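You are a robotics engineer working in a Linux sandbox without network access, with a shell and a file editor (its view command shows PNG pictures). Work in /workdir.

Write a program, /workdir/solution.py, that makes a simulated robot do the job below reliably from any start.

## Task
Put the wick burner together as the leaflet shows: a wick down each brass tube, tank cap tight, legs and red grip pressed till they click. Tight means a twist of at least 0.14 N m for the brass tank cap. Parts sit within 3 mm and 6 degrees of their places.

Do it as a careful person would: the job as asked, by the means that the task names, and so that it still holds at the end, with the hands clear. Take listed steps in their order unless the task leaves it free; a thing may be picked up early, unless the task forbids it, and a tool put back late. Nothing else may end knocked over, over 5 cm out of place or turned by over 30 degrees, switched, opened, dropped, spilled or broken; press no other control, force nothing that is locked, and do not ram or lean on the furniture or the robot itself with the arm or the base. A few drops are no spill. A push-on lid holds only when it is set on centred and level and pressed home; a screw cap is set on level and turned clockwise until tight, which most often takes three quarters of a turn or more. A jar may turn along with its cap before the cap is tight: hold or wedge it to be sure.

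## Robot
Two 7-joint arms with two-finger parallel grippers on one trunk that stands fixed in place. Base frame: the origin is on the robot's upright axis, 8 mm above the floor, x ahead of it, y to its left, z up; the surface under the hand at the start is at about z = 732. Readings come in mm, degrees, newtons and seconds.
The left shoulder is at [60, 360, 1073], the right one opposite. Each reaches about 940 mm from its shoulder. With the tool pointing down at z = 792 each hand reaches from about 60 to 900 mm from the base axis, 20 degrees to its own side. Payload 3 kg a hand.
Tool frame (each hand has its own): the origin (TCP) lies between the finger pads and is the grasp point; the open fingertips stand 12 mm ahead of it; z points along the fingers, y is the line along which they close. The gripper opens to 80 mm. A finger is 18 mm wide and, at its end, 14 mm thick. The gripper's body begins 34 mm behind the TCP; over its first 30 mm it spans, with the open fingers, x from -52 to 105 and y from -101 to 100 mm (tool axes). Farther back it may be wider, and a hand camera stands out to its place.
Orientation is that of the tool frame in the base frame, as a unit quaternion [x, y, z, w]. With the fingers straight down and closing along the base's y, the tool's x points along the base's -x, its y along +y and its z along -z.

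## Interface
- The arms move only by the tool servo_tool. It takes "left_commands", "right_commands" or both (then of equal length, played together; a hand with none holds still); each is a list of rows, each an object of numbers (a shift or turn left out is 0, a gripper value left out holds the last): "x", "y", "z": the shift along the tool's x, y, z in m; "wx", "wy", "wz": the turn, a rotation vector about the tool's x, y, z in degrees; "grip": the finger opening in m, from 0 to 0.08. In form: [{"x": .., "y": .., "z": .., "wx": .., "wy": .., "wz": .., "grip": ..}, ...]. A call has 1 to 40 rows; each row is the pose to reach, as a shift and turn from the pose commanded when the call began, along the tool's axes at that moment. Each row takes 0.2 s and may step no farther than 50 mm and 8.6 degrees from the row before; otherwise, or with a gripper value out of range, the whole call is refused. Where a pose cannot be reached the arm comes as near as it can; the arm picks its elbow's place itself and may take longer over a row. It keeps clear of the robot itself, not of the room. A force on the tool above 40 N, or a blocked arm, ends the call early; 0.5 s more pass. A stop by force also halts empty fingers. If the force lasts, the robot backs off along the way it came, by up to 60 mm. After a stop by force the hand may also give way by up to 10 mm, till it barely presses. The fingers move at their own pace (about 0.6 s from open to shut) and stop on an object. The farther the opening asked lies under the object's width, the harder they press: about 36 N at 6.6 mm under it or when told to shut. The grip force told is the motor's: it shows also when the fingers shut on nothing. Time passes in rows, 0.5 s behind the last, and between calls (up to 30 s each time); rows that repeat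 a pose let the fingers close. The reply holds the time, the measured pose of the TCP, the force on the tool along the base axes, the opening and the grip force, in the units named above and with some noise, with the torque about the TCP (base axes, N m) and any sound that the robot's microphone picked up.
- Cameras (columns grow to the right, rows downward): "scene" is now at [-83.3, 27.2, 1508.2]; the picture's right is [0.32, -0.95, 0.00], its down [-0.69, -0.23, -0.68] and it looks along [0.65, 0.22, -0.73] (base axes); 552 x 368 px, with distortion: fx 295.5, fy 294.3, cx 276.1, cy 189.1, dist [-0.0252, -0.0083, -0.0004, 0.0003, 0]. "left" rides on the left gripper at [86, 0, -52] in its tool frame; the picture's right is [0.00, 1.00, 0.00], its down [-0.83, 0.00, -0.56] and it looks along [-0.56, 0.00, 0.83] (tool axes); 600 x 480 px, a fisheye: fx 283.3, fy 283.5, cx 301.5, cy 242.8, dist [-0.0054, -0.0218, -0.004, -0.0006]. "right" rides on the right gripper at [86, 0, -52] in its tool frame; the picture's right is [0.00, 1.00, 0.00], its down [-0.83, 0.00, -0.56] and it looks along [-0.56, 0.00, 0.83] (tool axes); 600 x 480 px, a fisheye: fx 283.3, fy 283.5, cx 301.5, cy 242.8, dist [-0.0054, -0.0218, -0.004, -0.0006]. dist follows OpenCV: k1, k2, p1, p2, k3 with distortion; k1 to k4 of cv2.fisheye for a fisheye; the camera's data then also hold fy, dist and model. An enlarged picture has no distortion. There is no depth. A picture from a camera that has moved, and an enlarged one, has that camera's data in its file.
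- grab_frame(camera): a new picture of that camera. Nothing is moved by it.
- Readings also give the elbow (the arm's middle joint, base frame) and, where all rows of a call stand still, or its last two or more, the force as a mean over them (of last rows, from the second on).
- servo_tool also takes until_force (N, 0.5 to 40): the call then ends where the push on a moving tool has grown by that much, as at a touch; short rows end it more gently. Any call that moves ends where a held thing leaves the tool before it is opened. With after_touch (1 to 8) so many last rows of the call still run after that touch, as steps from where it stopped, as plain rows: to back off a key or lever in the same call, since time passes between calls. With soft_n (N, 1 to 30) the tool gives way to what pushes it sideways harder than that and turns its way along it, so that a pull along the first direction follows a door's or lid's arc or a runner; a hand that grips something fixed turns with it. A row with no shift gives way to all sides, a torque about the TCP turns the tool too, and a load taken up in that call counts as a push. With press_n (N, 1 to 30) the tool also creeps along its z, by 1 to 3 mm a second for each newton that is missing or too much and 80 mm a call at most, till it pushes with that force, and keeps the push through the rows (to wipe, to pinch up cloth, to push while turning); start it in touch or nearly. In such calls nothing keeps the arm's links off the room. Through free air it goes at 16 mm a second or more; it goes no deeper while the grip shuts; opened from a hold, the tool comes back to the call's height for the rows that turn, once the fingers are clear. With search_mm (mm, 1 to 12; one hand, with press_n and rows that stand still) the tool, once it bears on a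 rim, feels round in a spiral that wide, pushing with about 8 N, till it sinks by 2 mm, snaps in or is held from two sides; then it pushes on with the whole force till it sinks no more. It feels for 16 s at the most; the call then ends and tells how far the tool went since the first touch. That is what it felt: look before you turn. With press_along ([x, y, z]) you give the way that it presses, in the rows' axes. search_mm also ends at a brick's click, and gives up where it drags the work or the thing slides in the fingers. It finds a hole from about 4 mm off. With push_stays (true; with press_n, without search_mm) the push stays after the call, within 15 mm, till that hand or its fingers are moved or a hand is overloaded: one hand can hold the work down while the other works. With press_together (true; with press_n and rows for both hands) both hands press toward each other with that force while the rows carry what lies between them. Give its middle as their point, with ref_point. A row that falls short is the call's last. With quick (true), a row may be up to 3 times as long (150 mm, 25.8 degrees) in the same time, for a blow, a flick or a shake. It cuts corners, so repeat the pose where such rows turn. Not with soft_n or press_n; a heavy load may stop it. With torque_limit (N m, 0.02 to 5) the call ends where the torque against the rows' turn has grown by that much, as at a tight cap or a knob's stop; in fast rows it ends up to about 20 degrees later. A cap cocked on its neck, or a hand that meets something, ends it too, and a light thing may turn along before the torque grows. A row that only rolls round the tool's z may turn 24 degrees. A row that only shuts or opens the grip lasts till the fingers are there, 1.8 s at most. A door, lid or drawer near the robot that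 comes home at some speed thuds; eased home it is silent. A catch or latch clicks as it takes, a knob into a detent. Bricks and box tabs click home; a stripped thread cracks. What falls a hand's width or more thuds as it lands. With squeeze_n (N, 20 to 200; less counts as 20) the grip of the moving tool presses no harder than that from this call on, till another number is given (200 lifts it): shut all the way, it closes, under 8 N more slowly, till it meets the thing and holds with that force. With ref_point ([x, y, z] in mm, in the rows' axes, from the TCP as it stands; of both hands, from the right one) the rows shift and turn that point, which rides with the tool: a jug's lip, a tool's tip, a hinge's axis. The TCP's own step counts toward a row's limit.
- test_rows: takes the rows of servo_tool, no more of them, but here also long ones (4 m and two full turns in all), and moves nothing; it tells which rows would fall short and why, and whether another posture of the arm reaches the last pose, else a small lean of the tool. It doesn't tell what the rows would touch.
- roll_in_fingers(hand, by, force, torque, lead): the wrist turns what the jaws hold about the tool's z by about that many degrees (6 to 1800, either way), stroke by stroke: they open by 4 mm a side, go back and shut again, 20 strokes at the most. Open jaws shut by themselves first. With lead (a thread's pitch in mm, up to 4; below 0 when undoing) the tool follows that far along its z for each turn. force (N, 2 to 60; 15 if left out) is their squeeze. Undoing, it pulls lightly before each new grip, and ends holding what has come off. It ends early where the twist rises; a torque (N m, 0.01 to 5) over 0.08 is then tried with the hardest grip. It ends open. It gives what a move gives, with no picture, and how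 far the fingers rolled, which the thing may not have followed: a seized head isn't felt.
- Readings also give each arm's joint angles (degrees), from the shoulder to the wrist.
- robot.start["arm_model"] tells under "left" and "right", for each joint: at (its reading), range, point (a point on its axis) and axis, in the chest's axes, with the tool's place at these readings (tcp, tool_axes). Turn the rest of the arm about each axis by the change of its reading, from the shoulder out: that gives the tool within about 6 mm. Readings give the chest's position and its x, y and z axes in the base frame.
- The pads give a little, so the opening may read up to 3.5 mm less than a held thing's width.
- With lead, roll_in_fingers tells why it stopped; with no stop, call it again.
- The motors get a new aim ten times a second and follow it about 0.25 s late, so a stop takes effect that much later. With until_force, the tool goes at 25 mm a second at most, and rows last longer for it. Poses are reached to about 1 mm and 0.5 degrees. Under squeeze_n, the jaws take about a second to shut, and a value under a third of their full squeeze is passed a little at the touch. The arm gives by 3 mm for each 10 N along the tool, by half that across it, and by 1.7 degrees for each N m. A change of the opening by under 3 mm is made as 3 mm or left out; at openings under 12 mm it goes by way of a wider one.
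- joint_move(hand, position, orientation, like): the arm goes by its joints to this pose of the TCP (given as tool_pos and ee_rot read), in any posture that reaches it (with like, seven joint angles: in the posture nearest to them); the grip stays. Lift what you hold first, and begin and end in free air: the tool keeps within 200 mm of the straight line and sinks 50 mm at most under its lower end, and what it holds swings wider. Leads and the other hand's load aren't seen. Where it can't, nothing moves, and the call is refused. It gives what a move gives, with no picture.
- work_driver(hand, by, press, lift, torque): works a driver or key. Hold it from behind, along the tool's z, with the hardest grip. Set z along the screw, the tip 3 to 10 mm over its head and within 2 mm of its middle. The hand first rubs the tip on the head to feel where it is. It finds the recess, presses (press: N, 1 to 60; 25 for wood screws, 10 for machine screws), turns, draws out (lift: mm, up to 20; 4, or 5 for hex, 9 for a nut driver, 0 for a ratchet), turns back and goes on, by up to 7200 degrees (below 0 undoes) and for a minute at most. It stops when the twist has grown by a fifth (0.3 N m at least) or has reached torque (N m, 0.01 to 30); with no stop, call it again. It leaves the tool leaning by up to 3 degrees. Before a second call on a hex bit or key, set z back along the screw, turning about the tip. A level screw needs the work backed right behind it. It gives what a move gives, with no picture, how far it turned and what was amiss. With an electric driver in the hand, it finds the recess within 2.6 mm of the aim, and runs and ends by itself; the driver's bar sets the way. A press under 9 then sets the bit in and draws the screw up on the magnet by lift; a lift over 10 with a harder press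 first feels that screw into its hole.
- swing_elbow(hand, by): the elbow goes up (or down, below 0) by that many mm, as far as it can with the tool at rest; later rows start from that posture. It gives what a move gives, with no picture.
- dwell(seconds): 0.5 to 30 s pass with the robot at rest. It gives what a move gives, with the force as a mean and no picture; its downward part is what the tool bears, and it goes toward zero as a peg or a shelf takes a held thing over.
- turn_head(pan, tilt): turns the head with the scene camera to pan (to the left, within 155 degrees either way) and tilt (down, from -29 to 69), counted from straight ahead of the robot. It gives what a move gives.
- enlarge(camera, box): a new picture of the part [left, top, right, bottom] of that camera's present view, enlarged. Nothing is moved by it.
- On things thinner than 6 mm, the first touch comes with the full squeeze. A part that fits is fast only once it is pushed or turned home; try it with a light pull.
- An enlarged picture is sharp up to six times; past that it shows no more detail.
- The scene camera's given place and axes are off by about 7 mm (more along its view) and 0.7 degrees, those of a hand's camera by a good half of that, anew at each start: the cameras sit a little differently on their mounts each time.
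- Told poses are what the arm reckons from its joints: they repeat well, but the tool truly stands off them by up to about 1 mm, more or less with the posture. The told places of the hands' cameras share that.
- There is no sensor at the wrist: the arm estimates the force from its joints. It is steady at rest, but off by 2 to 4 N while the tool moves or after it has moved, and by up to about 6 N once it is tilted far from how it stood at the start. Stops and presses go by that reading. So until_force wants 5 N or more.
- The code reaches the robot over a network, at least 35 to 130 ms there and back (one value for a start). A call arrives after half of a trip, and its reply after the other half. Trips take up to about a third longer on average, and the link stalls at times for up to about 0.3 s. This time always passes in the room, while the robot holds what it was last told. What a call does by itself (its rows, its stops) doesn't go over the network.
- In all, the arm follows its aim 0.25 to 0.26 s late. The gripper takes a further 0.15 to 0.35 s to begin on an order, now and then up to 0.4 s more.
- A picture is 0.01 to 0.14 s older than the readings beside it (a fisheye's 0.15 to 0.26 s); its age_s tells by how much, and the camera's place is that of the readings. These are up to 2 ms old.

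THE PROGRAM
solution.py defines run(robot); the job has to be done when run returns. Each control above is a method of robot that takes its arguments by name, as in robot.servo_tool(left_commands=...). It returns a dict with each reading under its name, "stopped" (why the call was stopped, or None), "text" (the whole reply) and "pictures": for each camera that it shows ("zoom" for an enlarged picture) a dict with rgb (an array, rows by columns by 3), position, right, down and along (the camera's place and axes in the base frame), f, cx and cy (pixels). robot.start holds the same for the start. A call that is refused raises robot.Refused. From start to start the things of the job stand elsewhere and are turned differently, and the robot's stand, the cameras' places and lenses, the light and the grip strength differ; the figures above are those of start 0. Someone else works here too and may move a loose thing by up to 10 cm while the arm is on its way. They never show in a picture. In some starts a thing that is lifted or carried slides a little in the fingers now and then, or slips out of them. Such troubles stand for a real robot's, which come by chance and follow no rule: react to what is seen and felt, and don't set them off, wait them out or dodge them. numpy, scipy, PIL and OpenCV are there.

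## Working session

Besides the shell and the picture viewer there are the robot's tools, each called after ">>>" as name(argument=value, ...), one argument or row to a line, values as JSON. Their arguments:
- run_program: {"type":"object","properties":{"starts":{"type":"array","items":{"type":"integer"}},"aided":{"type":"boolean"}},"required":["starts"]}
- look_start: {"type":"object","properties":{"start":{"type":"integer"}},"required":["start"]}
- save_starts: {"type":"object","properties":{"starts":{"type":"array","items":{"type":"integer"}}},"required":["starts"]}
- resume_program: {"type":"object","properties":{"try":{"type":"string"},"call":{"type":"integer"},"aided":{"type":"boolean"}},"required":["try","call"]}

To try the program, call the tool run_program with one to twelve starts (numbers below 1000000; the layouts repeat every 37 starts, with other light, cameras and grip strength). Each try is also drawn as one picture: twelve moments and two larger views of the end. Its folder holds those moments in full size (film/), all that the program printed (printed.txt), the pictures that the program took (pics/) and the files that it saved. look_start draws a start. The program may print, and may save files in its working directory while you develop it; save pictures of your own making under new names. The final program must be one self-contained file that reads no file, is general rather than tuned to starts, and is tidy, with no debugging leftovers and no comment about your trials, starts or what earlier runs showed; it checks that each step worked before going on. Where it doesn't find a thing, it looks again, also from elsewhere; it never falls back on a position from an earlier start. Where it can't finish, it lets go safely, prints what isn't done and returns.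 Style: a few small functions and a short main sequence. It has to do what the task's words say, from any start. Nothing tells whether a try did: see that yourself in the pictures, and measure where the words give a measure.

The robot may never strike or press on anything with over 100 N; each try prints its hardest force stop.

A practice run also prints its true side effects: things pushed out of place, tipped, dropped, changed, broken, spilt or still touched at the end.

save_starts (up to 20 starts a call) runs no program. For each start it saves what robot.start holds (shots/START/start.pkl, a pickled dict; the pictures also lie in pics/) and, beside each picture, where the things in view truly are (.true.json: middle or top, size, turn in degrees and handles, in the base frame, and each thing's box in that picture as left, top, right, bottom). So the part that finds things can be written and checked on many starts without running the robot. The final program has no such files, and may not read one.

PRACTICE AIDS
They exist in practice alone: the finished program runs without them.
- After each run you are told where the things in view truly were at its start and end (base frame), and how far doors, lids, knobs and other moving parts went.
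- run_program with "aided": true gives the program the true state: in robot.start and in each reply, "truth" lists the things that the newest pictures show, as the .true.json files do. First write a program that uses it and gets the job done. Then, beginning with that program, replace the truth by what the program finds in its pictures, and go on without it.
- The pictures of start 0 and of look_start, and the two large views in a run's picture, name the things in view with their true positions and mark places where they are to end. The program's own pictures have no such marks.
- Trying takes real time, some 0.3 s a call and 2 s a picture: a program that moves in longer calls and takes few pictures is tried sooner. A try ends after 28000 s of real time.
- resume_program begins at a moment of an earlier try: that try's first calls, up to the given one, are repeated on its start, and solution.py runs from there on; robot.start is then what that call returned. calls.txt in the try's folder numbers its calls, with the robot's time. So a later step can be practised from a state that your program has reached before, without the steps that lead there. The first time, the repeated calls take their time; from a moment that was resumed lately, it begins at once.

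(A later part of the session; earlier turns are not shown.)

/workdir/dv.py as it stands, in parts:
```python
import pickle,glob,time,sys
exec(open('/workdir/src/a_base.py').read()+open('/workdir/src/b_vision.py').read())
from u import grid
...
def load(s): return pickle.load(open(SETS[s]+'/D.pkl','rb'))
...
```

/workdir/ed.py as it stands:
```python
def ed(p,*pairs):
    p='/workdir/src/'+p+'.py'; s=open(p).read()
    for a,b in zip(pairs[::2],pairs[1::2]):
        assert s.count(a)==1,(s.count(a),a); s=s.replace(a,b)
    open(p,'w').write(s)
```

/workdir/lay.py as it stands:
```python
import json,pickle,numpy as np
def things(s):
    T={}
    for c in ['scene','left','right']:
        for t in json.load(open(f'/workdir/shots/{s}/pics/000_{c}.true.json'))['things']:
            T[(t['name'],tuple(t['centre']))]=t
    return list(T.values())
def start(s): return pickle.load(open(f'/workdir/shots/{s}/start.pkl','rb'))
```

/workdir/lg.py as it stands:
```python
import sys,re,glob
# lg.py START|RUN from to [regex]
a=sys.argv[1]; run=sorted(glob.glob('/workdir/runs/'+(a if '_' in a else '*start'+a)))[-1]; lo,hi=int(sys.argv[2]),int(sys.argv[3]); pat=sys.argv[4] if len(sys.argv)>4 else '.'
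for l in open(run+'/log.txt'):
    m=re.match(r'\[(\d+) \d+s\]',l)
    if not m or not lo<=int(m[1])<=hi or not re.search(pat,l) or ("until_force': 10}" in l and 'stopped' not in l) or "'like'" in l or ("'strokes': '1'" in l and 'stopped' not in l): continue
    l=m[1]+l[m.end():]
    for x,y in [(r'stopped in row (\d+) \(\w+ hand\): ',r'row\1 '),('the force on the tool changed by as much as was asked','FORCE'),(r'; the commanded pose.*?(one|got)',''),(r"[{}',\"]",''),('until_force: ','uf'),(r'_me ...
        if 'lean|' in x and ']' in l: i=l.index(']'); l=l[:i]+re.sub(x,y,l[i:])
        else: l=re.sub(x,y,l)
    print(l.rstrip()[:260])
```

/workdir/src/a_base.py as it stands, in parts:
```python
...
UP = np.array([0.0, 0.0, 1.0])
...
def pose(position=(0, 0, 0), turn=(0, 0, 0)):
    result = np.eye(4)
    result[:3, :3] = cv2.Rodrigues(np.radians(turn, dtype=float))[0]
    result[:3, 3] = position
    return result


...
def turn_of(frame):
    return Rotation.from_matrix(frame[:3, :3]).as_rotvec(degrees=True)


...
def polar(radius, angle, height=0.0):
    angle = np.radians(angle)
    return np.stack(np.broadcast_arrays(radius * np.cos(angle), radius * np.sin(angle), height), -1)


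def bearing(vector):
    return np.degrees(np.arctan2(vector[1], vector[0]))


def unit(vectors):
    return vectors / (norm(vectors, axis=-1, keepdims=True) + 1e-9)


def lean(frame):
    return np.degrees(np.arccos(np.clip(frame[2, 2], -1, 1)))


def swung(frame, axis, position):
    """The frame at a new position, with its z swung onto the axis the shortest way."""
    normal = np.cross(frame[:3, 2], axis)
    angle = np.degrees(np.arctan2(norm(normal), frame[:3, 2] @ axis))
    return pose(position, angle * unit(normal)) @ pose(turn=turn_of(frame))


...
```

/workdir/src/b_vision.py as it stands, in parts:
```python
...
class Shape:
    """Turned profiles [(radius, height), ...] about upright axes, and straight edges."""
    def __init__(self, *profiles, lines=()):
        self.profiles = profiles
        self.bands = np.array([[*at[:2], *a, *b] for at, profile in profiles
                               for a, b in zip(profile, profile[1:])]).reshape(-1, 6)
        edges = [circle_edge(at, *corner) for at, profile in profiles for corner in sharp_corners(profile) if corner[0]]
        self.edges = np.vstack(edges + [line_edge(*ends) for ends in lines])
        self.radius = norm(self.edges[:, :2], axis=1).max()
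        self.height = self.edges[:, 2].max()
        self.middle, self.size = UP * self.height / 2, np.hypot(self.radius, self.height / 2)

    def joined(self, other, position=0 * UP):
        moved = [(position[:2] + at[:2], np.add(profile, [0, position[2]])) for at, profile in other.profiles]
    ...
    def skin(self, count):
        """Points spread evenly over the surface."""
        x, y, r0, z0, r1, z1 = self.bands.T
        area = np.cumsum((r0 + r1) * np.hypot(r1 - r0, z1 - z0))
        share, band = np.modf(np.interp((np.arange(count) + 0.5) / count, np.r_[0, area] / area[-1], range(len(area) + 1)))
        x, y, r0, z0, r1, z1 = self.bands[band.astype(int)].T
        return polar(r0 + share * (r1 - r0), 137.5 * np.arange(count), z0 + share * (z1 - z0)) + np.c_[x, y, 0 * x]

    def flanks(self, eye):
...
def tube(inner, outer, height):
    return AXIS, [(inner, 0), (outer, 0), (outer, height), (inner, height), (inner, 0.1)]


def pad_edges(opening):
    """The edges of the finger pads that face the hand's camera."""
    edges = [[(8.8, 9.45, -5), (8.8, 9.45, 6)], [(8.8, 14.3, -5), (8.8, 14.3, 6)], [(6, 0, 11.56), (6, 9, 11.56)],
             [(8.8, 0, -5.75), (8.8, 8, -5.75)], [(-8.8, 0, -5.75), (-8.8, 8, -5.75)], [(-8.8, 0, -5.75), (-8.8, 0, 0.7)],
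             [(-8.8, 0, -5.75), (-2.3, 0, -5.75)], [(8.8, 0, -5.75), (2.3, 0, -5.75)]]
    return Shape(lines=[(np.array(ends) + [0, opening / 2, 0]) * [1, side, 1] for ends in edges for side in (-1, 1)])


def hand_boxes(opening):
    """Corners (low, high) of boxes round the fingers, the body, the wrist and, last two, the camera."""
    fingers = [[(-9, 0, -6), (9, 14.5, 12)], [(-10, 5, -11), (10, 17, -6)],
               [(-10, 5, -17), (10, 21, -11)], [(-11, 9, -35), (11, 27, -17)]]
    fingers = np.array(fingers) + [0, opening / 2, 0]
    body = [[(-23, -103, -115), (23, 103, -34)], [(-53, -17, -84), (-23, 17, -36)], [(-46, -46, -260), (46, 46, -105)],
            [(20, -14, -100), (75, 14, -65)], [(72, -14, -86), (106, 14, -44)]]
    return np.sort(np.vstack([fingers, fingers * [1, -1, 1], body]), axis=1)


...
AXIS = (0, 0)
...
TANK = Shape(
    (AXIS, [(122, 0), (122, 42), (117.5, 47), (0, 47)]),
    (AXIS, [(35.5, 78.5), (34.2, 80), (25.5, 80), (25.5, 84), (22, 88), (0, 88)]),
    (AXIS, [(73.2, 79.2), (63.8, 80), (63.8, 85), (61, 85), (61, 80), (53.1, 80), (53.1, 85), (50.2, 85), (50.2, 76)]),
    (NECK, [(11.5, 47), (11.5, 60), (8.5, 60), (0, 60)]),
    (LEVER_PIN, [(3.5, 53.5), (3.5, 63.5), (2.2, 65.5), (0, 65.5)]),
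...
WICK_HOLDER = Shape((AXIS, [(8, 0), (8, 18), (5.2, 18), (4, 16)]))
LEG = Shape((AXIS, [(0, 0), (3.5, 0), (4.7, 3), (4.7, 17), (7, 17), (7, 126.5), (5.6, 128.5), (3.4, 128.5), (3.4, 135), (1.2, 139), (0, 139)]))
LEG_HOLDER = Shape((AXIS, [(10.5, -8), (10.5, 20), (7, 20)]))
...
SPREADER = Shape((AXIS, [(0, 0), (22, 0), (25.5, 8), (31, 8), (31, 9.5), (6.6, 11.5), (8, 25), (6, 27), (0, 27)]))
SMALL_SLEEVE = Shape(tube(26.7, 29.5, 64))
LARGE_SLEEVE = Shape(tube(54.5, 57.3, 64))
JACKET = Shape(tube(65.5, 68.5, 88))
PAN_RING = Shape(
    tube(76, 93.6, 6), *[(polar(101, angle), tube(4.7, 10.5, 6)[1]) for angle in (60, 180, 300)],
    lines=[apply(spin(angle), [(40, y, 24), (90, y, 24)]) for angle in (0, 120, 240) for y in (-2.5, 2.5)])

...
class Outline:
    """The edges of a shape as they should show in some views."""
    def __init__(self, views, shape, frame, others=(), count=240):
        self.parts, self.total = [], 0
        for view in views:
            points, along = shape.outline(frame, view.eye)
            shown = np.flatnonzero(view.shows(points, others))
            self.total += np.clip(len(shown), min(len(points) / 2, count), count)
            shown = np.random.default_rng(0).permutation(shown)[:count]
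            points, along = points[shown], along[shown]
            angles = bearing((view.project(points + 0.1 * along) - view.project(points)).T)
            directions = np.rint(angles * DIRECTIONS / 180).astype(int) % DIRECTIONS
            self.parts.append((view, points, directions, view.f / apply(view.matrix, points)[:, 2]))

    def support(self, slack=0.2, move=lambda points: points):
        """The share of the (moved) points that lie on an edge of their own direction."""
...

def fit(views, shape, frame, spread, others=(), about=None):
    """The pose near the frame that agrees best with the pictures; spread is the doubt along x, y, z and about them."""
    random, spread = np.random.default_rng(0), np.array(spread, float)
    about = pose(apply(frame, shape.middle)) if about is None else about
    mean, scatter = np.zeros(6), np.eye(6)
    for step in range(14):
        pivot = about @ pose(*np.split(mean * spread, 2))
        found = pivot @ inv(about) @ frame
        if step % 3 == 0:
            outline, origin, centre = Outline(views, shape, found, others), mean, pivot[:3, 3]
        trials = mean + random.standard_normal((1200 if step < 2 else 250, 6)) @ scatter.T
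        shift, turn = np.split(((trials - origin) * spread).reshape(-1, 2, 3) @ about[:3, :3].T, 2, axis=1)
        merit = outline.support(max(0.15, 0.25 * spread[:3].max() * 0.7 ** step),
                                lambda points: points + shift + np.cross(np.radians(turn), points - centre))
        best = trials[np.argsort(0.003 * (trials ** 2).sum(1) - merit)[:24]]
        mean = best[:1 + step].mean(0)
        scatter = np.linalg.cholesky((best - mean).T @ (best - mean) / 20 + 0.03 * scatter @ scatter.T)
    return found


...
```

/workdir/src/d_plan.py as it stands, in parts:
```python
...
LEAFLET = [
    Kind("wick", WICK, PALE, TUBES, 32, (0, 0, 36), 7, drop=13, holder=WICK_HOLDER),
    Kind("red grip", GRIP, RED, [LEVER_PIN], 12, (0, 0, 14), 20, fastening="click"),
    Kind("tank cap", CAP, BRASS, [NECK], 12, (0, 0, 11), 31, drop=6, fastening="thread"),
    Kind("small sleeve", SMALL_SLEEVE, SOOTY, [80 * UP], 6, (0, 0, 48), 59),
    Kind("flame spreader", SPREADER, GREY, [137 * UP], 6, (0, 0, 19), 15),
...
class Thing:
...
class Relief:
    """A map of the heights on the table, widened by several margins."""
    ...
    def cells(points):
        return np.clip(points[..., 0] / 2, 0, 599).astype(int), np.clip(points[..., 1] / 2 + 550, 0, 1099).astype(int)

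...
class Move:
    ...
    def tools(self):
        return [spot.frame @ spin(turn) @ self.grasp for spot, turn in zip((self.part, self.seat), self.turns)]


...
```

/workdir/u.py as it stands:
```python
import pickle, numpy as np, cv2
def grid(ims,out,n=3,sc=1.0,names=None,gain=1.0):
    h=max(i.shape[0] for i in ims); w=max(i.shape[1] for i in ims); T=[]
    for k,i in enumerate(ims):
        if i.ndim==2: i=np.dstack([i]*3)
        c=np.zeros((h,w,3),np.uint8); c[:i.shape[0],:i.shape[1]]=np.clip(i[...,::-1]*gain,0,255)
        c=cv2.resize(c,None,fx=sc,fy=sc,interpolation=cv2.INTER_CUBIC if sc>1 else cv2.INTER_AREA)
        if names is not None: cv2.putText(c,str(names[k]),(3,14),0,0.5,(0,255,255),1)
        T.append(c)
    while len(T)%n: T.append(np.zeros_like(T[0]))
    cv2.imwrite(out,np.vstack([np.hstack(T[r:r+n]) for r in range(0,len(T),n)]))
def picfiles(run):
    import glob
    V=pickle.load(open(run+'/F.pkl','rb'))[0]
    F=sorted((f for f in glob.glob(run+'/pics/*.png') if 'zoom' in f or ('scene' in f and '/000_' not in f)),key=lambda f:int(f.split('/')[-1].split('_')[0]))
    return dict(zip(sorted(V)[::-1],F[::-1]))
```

View /workdir/v/a.png

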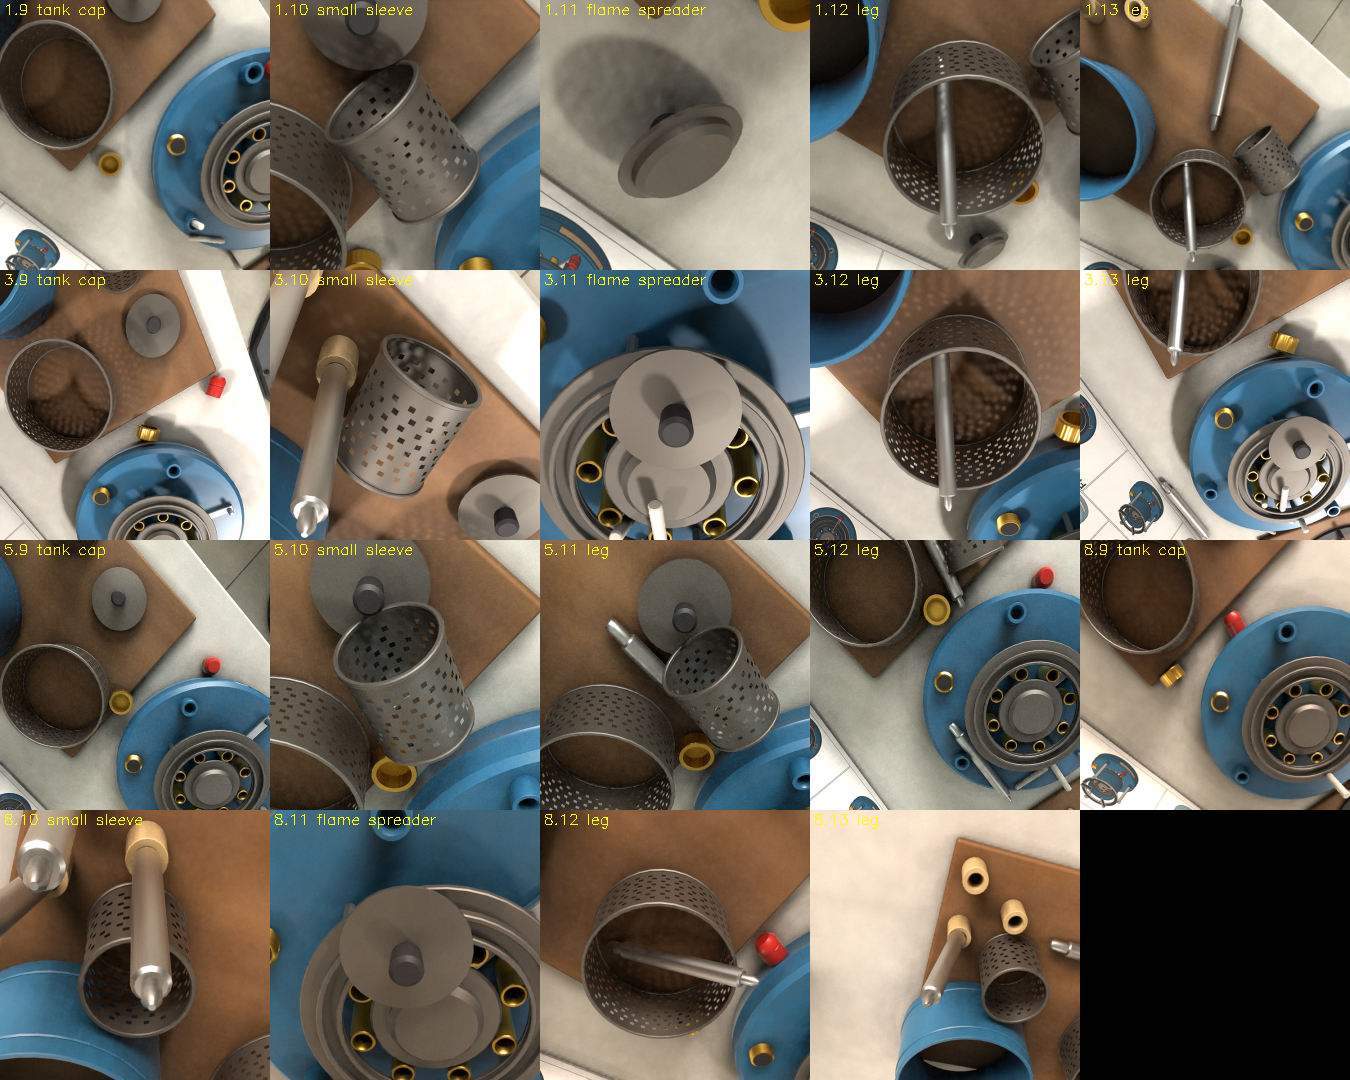

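```bash
cd /workdir && python3 lg.py 019_start43 270 300 | cut -c1-230 | tail -14; python3 -c "
import pickle
for j in pickle.load(open('runs/019_start43/J.pkl','rb'))[-16:]: print(j)"; grep -h "Refused" runs/019_start43/log.txt | tail -1 | cut -c1-400
```

```text
287 r t528 [481.7 -415.0 1017.6] F [-0.5 1.2 -0.2] op 19.7 25.8 right hand out of reach approached as far as the arm can: row 8 (row 8: joint 5 6 at its end (1 is at the shoulder); short by 6.0 mm and 5.0 degrees)
288 SETBACK it found no way there; nothing moved
289 r t529 [480.6 -417.1 1017.5] F [-0.8 0.4 0.0] op 19.7 26.1 right hand out of reach approached as far as the arm can: row 1 (row 1: joint 5 6 at its end (1 is at the shoulder); short by 8.0 mm and 7.0 degrees)
290 SETBACK it found no way there; nothing moved
291 r t530 [480.3 -418.4 1017.3] F [-0.6 0.0 -0.8] op 19.7 25.7 right hand out of reach approached as far as the arm can: row 1 (row 1: joint 5 6 at its end (1 is at the shoulder); short by 8.0 mm and 7.0 degrees)
292 SETBACK it found no way there; nothing moved
293 r t530 [479.3 -420.7 1017.3] F [-0.6 0.8 0.5] op 19.7 25.7 right hand out of reach approached as far as the arm can: row 1 (row 1: joint 5 6 at its end (1 is at the shoulder); short by 8.0 mm and 7.0 degrees)
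294 SETBACK it found no way there; nothing moved
295 r t531 [478.3 -422.7 1017.6] F [-0.8 0.9 -1.0] op 19.7 25.8 right hand out of reach approached as far as the arm can: row 1 (row 1: joint 5 6 at its end (1 is at the shoulder); short by 8.0 mm and 7.0 degrees)
296 SETBACK it found no way there; nothing moved
297 r t532 [477.4 -423.9 1017.5] F [-0.6 0.8 -0.3] op 19.7 25.6 right hand out of reach approached as far as the arm can: row 1 (row 1: joint 5 6 at its end (1 is at the shoulder); short by 8.0 mm and 7.0 degrees)
298 SETBACK it found no way there; nothing moved
299 r t533 [476.4 -426.0 1017.4] F [-1.7 -1.0 -1.2] op 19.4 26.1 right hand out of reach approached as far as the arm can: row 1 (row 1: joint 5 6 at its end (1 is at the shoulder); short by 8.0 mm and 7.0 degrees)
300 SETBACK it found no way there; nothing moved
(277, 'right', [483.4, -489.5, 797.5], [-1.1, 20.1, -7.3, 140.8, 113.6, 6.7, -110.2], 28.6)
(279, 'right', [481.7, -489.5, 790.4], [0.7, 21.6, -9.0, 139.8, 118.6, 6.6, -115.1], 28.6)
(280, 'right', [481.8, -489.2, 753.7], [4.3, 28.4, -13.2, 136.5, 127.3, 10.7, -122.7], 28.6)
(281, 'right', [481.8, -489.1, 754.2], [4.3, 28.3, -13.2, 136.6, 127.2, 10.6, -122.6], 19.7)
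(282, 'right', [481.8, -489.1, 754.2], [4.3, 28.3, -13.2, 136.6, 127.2, 10.6, -122.6], 19.7)
(283, 'right', [481.9, -489.4, 778.7], [2.6, 23.8, -11.2, 138.7, 121.6, 8.1, -117.6], 19.7)
(284, 'right', [480.9, -490.3, 979.0], [-19.0, -16.6, 3.3, 159.2, 23.6, 17.2, -27.3], 19.7)
(285, 'right', [548.7, -329.2, 978.6], [-71.0, -58.2, 91.2, 149.0, 163.6, 24.6, 77.4], 19.7)
(287, 'right', [481.7, -415.0, 1017.6], [-89.4, -57.3, 99.4, 129.2, 163.0, -32.8, 101.8], 19.7)
(289, 'right', [480.6, -417.1, 1017.5], [-89.5, -57.1, 99.2, 129.3, 163.3, -32.7, 102.0], 19.7)
(291, 'right', [480.3, -418.4, 1017.3], [-89.6, -57.0, 99.0, 129.3, 163.5, -32.7, 102.3], 19.7)
(293, 'right', [479.3, -420.7, 1017.3], [-89.7, -56.8, 98.8, 129.5, 163.8, -32.6, 102.6], 19.7)
(295, 'right', [478.3, -422.7, 1017.6], [-89.8, -56.6, 98.5, 129.6, 164.1, -32.5, 102.9], 19.7)
(297, 'right', [477.4, -423.9, 1017.5], [-90.1, -56.0, 98.4, 129.6, 164.2, -32.8, 102.8], 19.7)
(299, 'right', [476.4, -426.0, 1017.4], [-90.2, -55.8, 98.2, 129.7, 164.5, -32.6, 103.0], 19.4)
(301, 'right', [475.5, -426.9, 1017.5], [-90.2, -55.6, 98.0, 129.8, 164.8, -32.7, 103.3], 19.4)
Refused: it found no way there; nothing moved
```

```bash
cd /workdir
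cat > t13.py <<'EOF'
from rv import *
ims=[];N=[]
for d in sorted(glob.glob('runs/019_*')):
    floor,boards,T=pickle.load(open(d+'/B.pkl','rb'))
    K={k.name:k for k in LEAFLET}
    things=[Thing(K[n].shape if n else TANK,f) for n,f in T]
    h=Relief(floor,boards,things).layers[...,0]-floor
    c=Relief.cells(T[0][1][:3,3]); h=np.pad(h,300)[c[0]+300-150:c[0]+300+170,c[1]+300-310:c[1]+300+310][::-1,::-1]
    ims.append(cv2.applyColorMap(np.uint8(np.sqrt(np.clip(h,0,160)/160)*255),cv2.COLORMAP_TURBO)[...,::-1]); N.append(d[9:]+str(T[0][1][:2,3].round()))
grid(ims,'v/a.png',3,.8,N)
EOF
python3 t13.py
```

```text
(no output)
```

View /workdir/v/a.png

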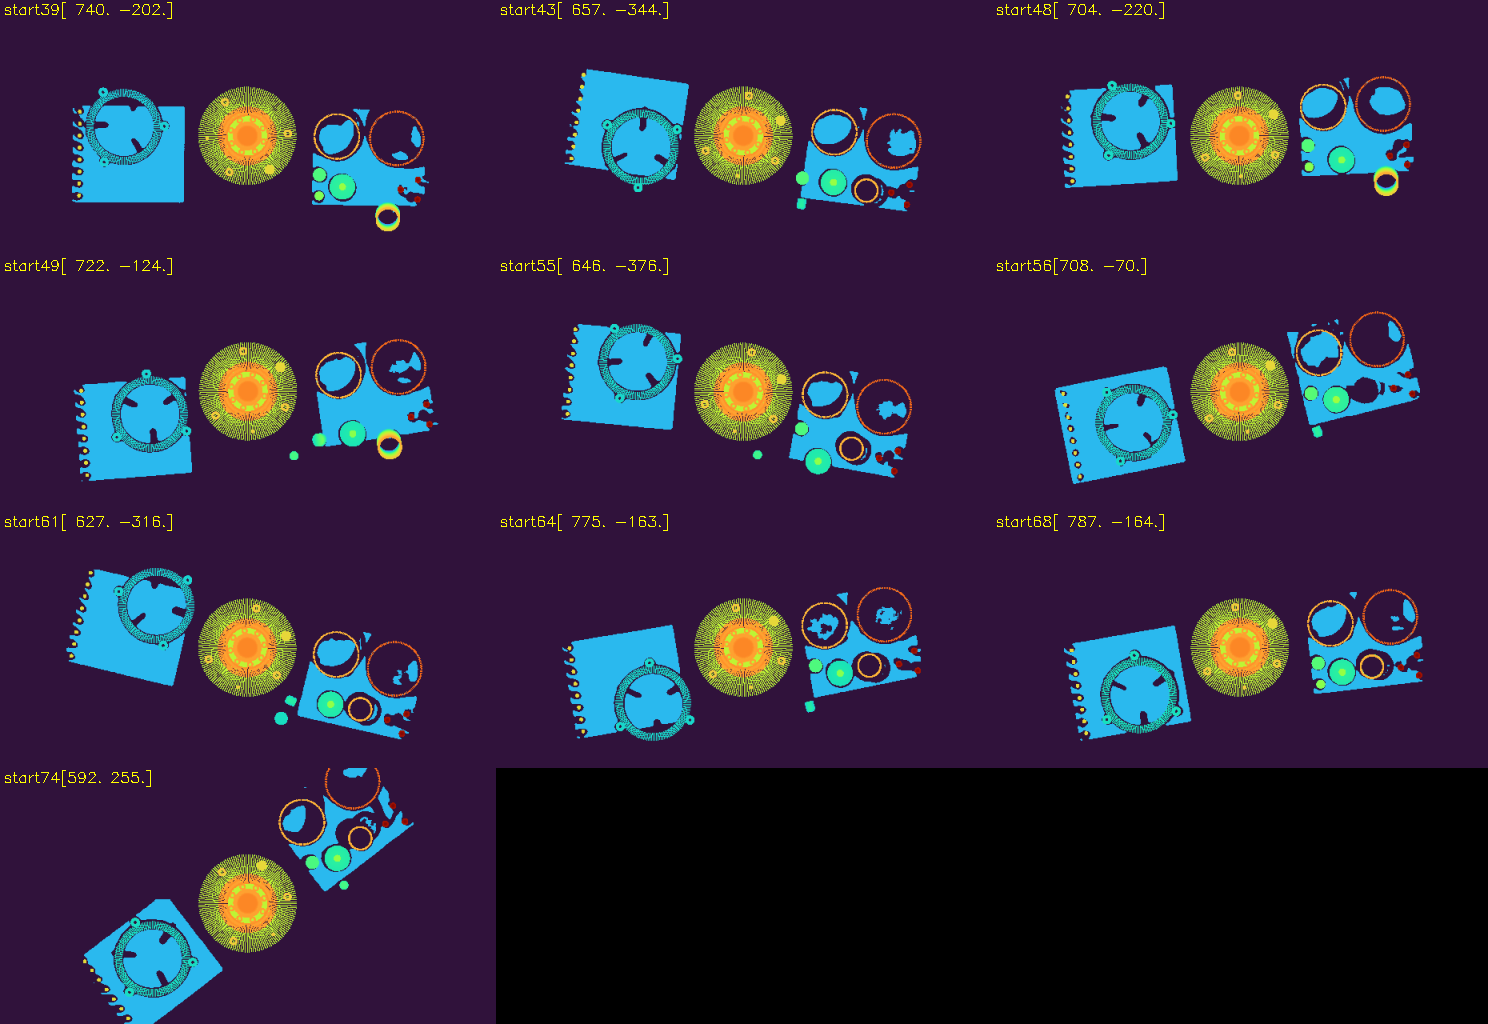

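```bash
cd /workdir && mkdir -p old && cp -r src old/src019 && cat > e1.py <<'EOF'
from ed import ed
ed('b_vision',
'''        self.profiles = profiles
''','''        self.profiles, self.lines = profiles, lines
''',
'''        self.middle, self.size = UP * self.height / 2, np.hypot(self.radius, self.height / 2)
''','''        self.middle, self.size = UP * self.height / 2, np.hypot(self.radius, self.height / 2)
        self.round = not lines and not self.bands[:, :2].any()
''',
'''        return polar(r0 + share * (r1 - r0), 137.5 * np.arange(count), z0 + share * (z1 - z0)) + np.c_[x, y, 0 * x]
''','''        points = polar(r0 + share * (r1 - r0), 137.508 * np.arange(count), z0 + share * (z1 - z0)) + np.c_[x, y, 0 * x]
        return np.vstack([points, *[np.linspace(*ends, count // 100) for ends in self.lines]])
''',
'''def pad_edges(''','''def sleeve(inner, wall):
    bead = wall + 1.15
    return Shape((AXIS, [(inner, 0.8), (bead, 0.8), (wall, 3.3), (wall, 60.1), (bead, 62.6), (inner, 62.6), (inner, 0.9)]))


def pad_edges(''',
'''    fingers = [[(-9, 0, -6), (9, 14.5, 12)], [(-10, 5, -11), (10, 17, -6)],
''','''    fingers = [[(-5, 0, 7), (5, 14, 10)], [(-8.5, 0, -6), (8.5, 14.5, 7)], [(-10, 5, -11), (10, 17, -6)],
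''',
'''[(0, 0), (3.5, 0), (4.7, 3), (4.7, 17), (7, 17), (7, 126.5), (5.6, 128.5), (3.4, 128.5), (3.4, 135), (1.2, 139), (0, 139)]))''',
'''[(0, 0), (3.5, 0), (4.7, 3), (4.7, 19), (7, 19), (7, 126), (5.6, 127.5), (3.1, 127.5), (3.1, 135),
                    (1.2, 139.5), (0, 139.5)]))''',
'''SMALL_SLEEVE = Shape(tube(26.7, 29.5, 64))
LARGE_SLEEVE = Shape(tube(54.5, 57.3, 64))
''','''SMALL_SLEEVE, LARGE_SLEEVE = sleeve(26.7, 28.4), sleeve(54.5, 56.2)
''',
'for angle in (60, 180, 300)]','for angle in (90, 210, 330)]',
'for angle in (0, 120, 240) for y','for angle in (30, 150, 270) for y',
'''        self.parts, self.total = [], 0
''','''        self.parts, self.total, self.shown = [], 0, 0
''',
'''            points, along = points[shown], along[shown]
''','''            self.shown += len(shown)
            points, along = points[shown], along[shown]
''',
'''def fit(views''','''def belies(view, shape, frame, others, least):
    """Whether a good part of the shape should show in the view, but too little of that does."""
    outline = Outline([view], shape, frame, others)
    return outline.shown >= 25 and outline.support(0.6) * outline.total < least * outline.shown


def fit(views''',
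'''0.03 * scatter @ scatter.T)
    return found
''','''0.03 * scatter @ scatter.T)
    return swung(frame, found[:3, 2], found[:3, 3]) if shape.round else found
''')
EOF
python3 e1.py; cat > t14.py <<'EOF'
from rv import *
from lay import start
st=start(0)
def posed(name,joints):
    model=st['arm_model'][name]; frame=pose(st['chest position'])
    for angle,at,point,axis in zip(joints,model['at'],model['point'],model['axis']):
        frame=frame@pose(point,np.multiply(axis,angle-at))@pose(np.negative(point))
    return frame@pose(model['tcp'],turn_of(np.transpose(model['tool_axes'])))
def wrist(side,tools):
    shoulder=np.array([60,360*side,1073.]); axes=tools[...,:3,:3]
    flange=tools[...,:3,3]-207*axes[...,2]-shoulder
    forearm=unit(flange*[1,1,0])-UP
    for _ in range(3):
        reach=flange-88*unit(forearm-axes[...,2]*(forearm*axes[...,2]).sum(-1,keepdims=True))
        d=norm(reach,axis=-1)
        slope=np.arccos(np.clip((392.8**2+d**2-326.6**2)/(785.6*d),-1,1))-np.arcsin(reach[...,2]/d)+0.21
        forearm=polar(np.cos(slope),bearing(reach.T),-np.sin(slope))
    under=polar(-np.sin(slope),bearing(reach.T),-np.cos(slope))
    local=np.einsum('...ji,...j->...i',axes,forearm)
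    a=(under*axes[...,2]).sum(-1)
    return 719-d,(side*bearing(-local.T)+225)%360-225,np.degrees(np.arccos(local[...,2])),np.degrees(np.arccos(np.clip(a/norm(local[...,:2],axis=-1),-1,1)))
R=[]
for d in sorted(glob.glob('runs/019_*')):
    for c,h,p,j,o in pickle.load(open(d+'/J.pkl','rb')):
        t=posed(h,j); w=wrist(1 if h=='left' else -1,t)
        R.append([norm(t[:3,3]-p),180-lean(t),j[2],w[0],w[1],j[6],w[2],j[5],w[3],abs(j[4]),j[3]])
R=np.array(R); print(np.percentile(R[:,0],[50,99]))
ok=abs(R[:,2])<30
for lo,hi in((0,15),(15,40),(40,100)):
    m=ok&(R[:,1]>=lo)&(R[:,1]<hi); print(lo,m.sum(),[np.percentile(abs(R[m,a]-R[m,a+1]),[50,95,100]) for a in(4,6,8)])
print(R[ok&(R[:,1]>45)][::8])
print(R[np.argsort(R[:,3])[:60:10]]); print(R[np.argsort(-R[:,3])[:60:10]])
EOF
python3 t14.py
```

```text
[0.6 1.4]
0 2174 [array([  5. ,  15. , 198.5]), array([ 0.4,  2.8, 14.2]), array([  7.1,  25.5, 162.7])]
15 934 [array([  5.9,  77.4, 241.3]), array([ 1.1,  7.9, 35. ]), array([ 11.9,  71. , 171.8])]
40 14 [array([3.1, 4.4, 4.4]), array([2. , 5.8, 5.9]), array([0.8, 2.6, 2.6])]
[[  0.6  64.8  16.4 270.2 -39.3 -40.8  40.8  43.4 113.6 114.3 130.2]
 [  0.4  64.9   5.6 231.6 -13.8 -16.6  38.7  39.9 152.9 152.7 122.2]]
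[[  0.9  34.7 -23.6  -0.9  57.6  53.3  62.3  60.9  30.3   6.1  26.5]
 [  0.3  34.  -24.2  -0.7  56.2  51.9  62.1  59.6  29.    4.4  29.1]
 [  0.7  37.3 -18.2  -0.2  14.1   9.6  43.4  44.2   8.9  11.4  27.4]
 [  0.4  36.2  -5.4  -0.1   6.2   4.8  41.6  43.9   3.8   2.3  24.8]
 [  0.4  33.5 -26.7   0.1 -58.7 -61.4  62.7  68.2  29.8  55.8  25.9]
 [  0.6  33.2 -22.4   0.6 -58.6 -61.9  61.9  66.1  29.6  51.5  30.1]]
[[  0.3  10.3 -55.5 542.7  50.2  96.3  54.6 100.5   8.8  66.6 173.8]
 [  0.5   9.9 -35.7 521.1  62.6  90.8  56.8  72.2   9.9  44.7 173.6]
 [  0.6   0.4 -20.4 491.9   2.7   4.7  10.4  10.3   1.9   4.9 171.4]
 [  0.6   0.2 -16.  484.6   1.2  10.1  40.7  41.4   0.1  12.8 169.9]
 [  0.6   0.3 -30.1 457.    2.  -23.6   6.9   9.    2.4  33.3 163.6]
 [  0.3   0.1 -41.2 432.6   4.5  -9.2  14.   14.9   0.2  19.1 160.4]]
```

```bash
cd /workdir && cat > t14.py <<'EOF'
from rv import *
from lay import start
st=start(0)
def posed(name,joints):
    model=st['arm_model'][name]; frame=pose(st['chest position'])
    for angle,at,point,axis in zip(joints,model['at'],model['point'],model['axis']):
        frame=frame@pose(point,np.multiply(axis,angle-at))@pose(np.negative(point))
    return frame@pose(model['tcp'],turn_of(np.transpose(model['tool_axes'])))
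def wrist(side,tools,up):
    sh=np.array([60,360*side,1073.])
    shoulder = np.einsum("...ji,...j->...i", tools[..., :3, :3], sh + up*UP - tools[..., :3, 3])
    centre = 88 * unit(shoulder * [1, 1, 0]) - 207 * UP
    angle = (side * bearing(shoulder.T) + 225) % 360 - 225
    reach=np.einsum("...ij,...j->...i", tools[..., :3, :3], centre) + tools[..., :3, 3]-sh
    d=norm(reach,axis=-1)
    slope=np.arccos(np.clip((392.8**2+d**2-326.6**2)/(785.6*d),-1,1))-np.arcsin(reach[...,2]/d)+0.21
    a=(polar(-np.sin(slope),bearing(reach.T),-np.cos(slope))*tools[...,:3,2]).sum(-1)
    l=abs((polar(1,bearing(reach.T)+90)*tools[...,:3,2]).sum(-1))
    return 719-d,angle,a+.8*l
R=[]
for d in sorted(glob.glob('runs/019_*')):
    for c,h,p,j,o in pickle.load(open(d+'/J.pkl','rb')):
        t=posed(h,j); s=1 if h=='left' else -1; w=wrist(s,t,0); w2=wrist(s,t,200); r=np.radians(j)
        R.append([180-lean(t),j[2],w[0],w[1],w2[1],j[6],w[2],w2[2],np.sin(r[5])*np.cos(r[4])+.8*abs(np.sin(r[5])*np.sin(r[4])),j[4],j[5],norm(t[:2,3]-[60,360*s]),t[2,3],o])
R=np.array(R); ok=abs(R[:,1])<30
np.set_printoptions(precision=2)
for lo,hi in((0,15),(15,40),(40,100)):
    m=ok&(R[:,0]>=lo)&(R[:,0]<hi); print(lo,m.sum(),[np.percentile(abs(R[m,a]-R[m,b]),[50,95,100]) for a,b in((3,5),(4,5),(6,8),(7,8))])
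for m in (ok&(R[:,-1]<75),ok&(R[:,-1]>=75)):
    Q=R[m]; Q=Q[np.argsort(Q[:,7])]; print(len(Q)); print(Q[[0,2,5,10,20,40,80,160]])
EOF
python3 t14.py
```

```text
0 2174 [array([ 5.69, 15.55, 24.31]), array([ 5.17, 15.05, 24.35]), array([0.07, 0.21, 0.25]), array([0.07, 0.21, 0.25])]
15 934 [array([ 10.22,  43.7 , 106.89]), array([ 8.36, 39.15, 98.99]), array([0.07, 0.18, 0.33]), array([0.07, 0.18, 0.34])]
40 14 [array([ 72.29, 105.75, 108.01]), array([35.05, 56.46, 59.46]), array([0.21, 0.32, 0.32]), array([0.13, 0.24, 0.26])]
2138
[[  66.29    5.8   252.86  -91.56  -45.06  -14.5    -0.64   -0.5    -0.38 -153.7    44.6   636.4   811.75   19.5 ]
 [  65.16    5.8   257.01  -97.63  -48.24  -15.1    -0.63   -0.49   -0.36 -153.2    42.4   634.94  819.03   19.2 ]
 [  64.88    5.3   301.55 -135.41  -86.86  -27.4    -0.47   -0.41   -0.15 -144.1    26.1   634.88  975.43   19.2 ]
 [  30.61   -1.    335.1    -2.57   -3.69    4.1    -0.29   -0.29   -0.27   -7.    -17.6   551.68  839.37   16.7 ]
 [  30.62   -0.1   340.43   -2.49   -3.49    4.5    -0.23   -0.23   -0.22   -7.7   -14.1   552.35  865.44    6.5 ]
 [  10.86   -3.2   391.77   -0.75   -0.83   12.6    -0.12   -0.12   -0.09  -16.4    -6.9   430.85  768.84   28.9 ]
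 [  29.75   -0.8   217.75  -18.9   -23.9   -71.      0.03    0.03    0.09   65.      4.6   666.27  827.05    6.5 ]
 [  19.49  -10.1   192.28    4.31    4.97  -10.8     0.17    0.17    0.21   20.3     9.9   668.27  803.28    6.7 ]]
984
[[  19.93   29.8   240.01  -43.63  -48.85  -51.      0.62    0.61    0.51   10.6    26.9   615.06  948.42   79.7 ]
 [   9.97   21.2   414.69   52.54   56.84   55.9     0.62    0.62    0.54   -4.7    30.7   406.29  945.22   79.9 ]
 [  10.34   10.2   341.29  -51.58  -55.21  -62.7     0.63    0.63    0.63   15.5    32.6   482.88  945.65   79.9 ]
 [  10.06   11.6   313.75  -51.35  -54.62  -60.7     0.65    0.65    0.64   13.1    33.6   510.53  946.47   79.9 ]
 [   9.97    4.    319.94  -50.83  -54.16  -60.3     0.69    0.69    0.68   13.2    36.3   499.91  964.86   80.  ]
 [  10.03  -18.1   370.32  -52.05  -55.97  -55.7     0.74    0.74    0.68    5.     39.4   438.56  992.63   79.9 ]
 [  20.29   18.7   315.9   -56.01  -63.34  -77.2     0.8     0.8     0.82   29.8    40.3   511.88 1012.84   79.6 ]
 [  20.11   19.4   196.61  -54.12  -59.72  -65.3     0.84    0.84    0.78   17.     41.1   639.64 1004.18   79.6 ]]
```

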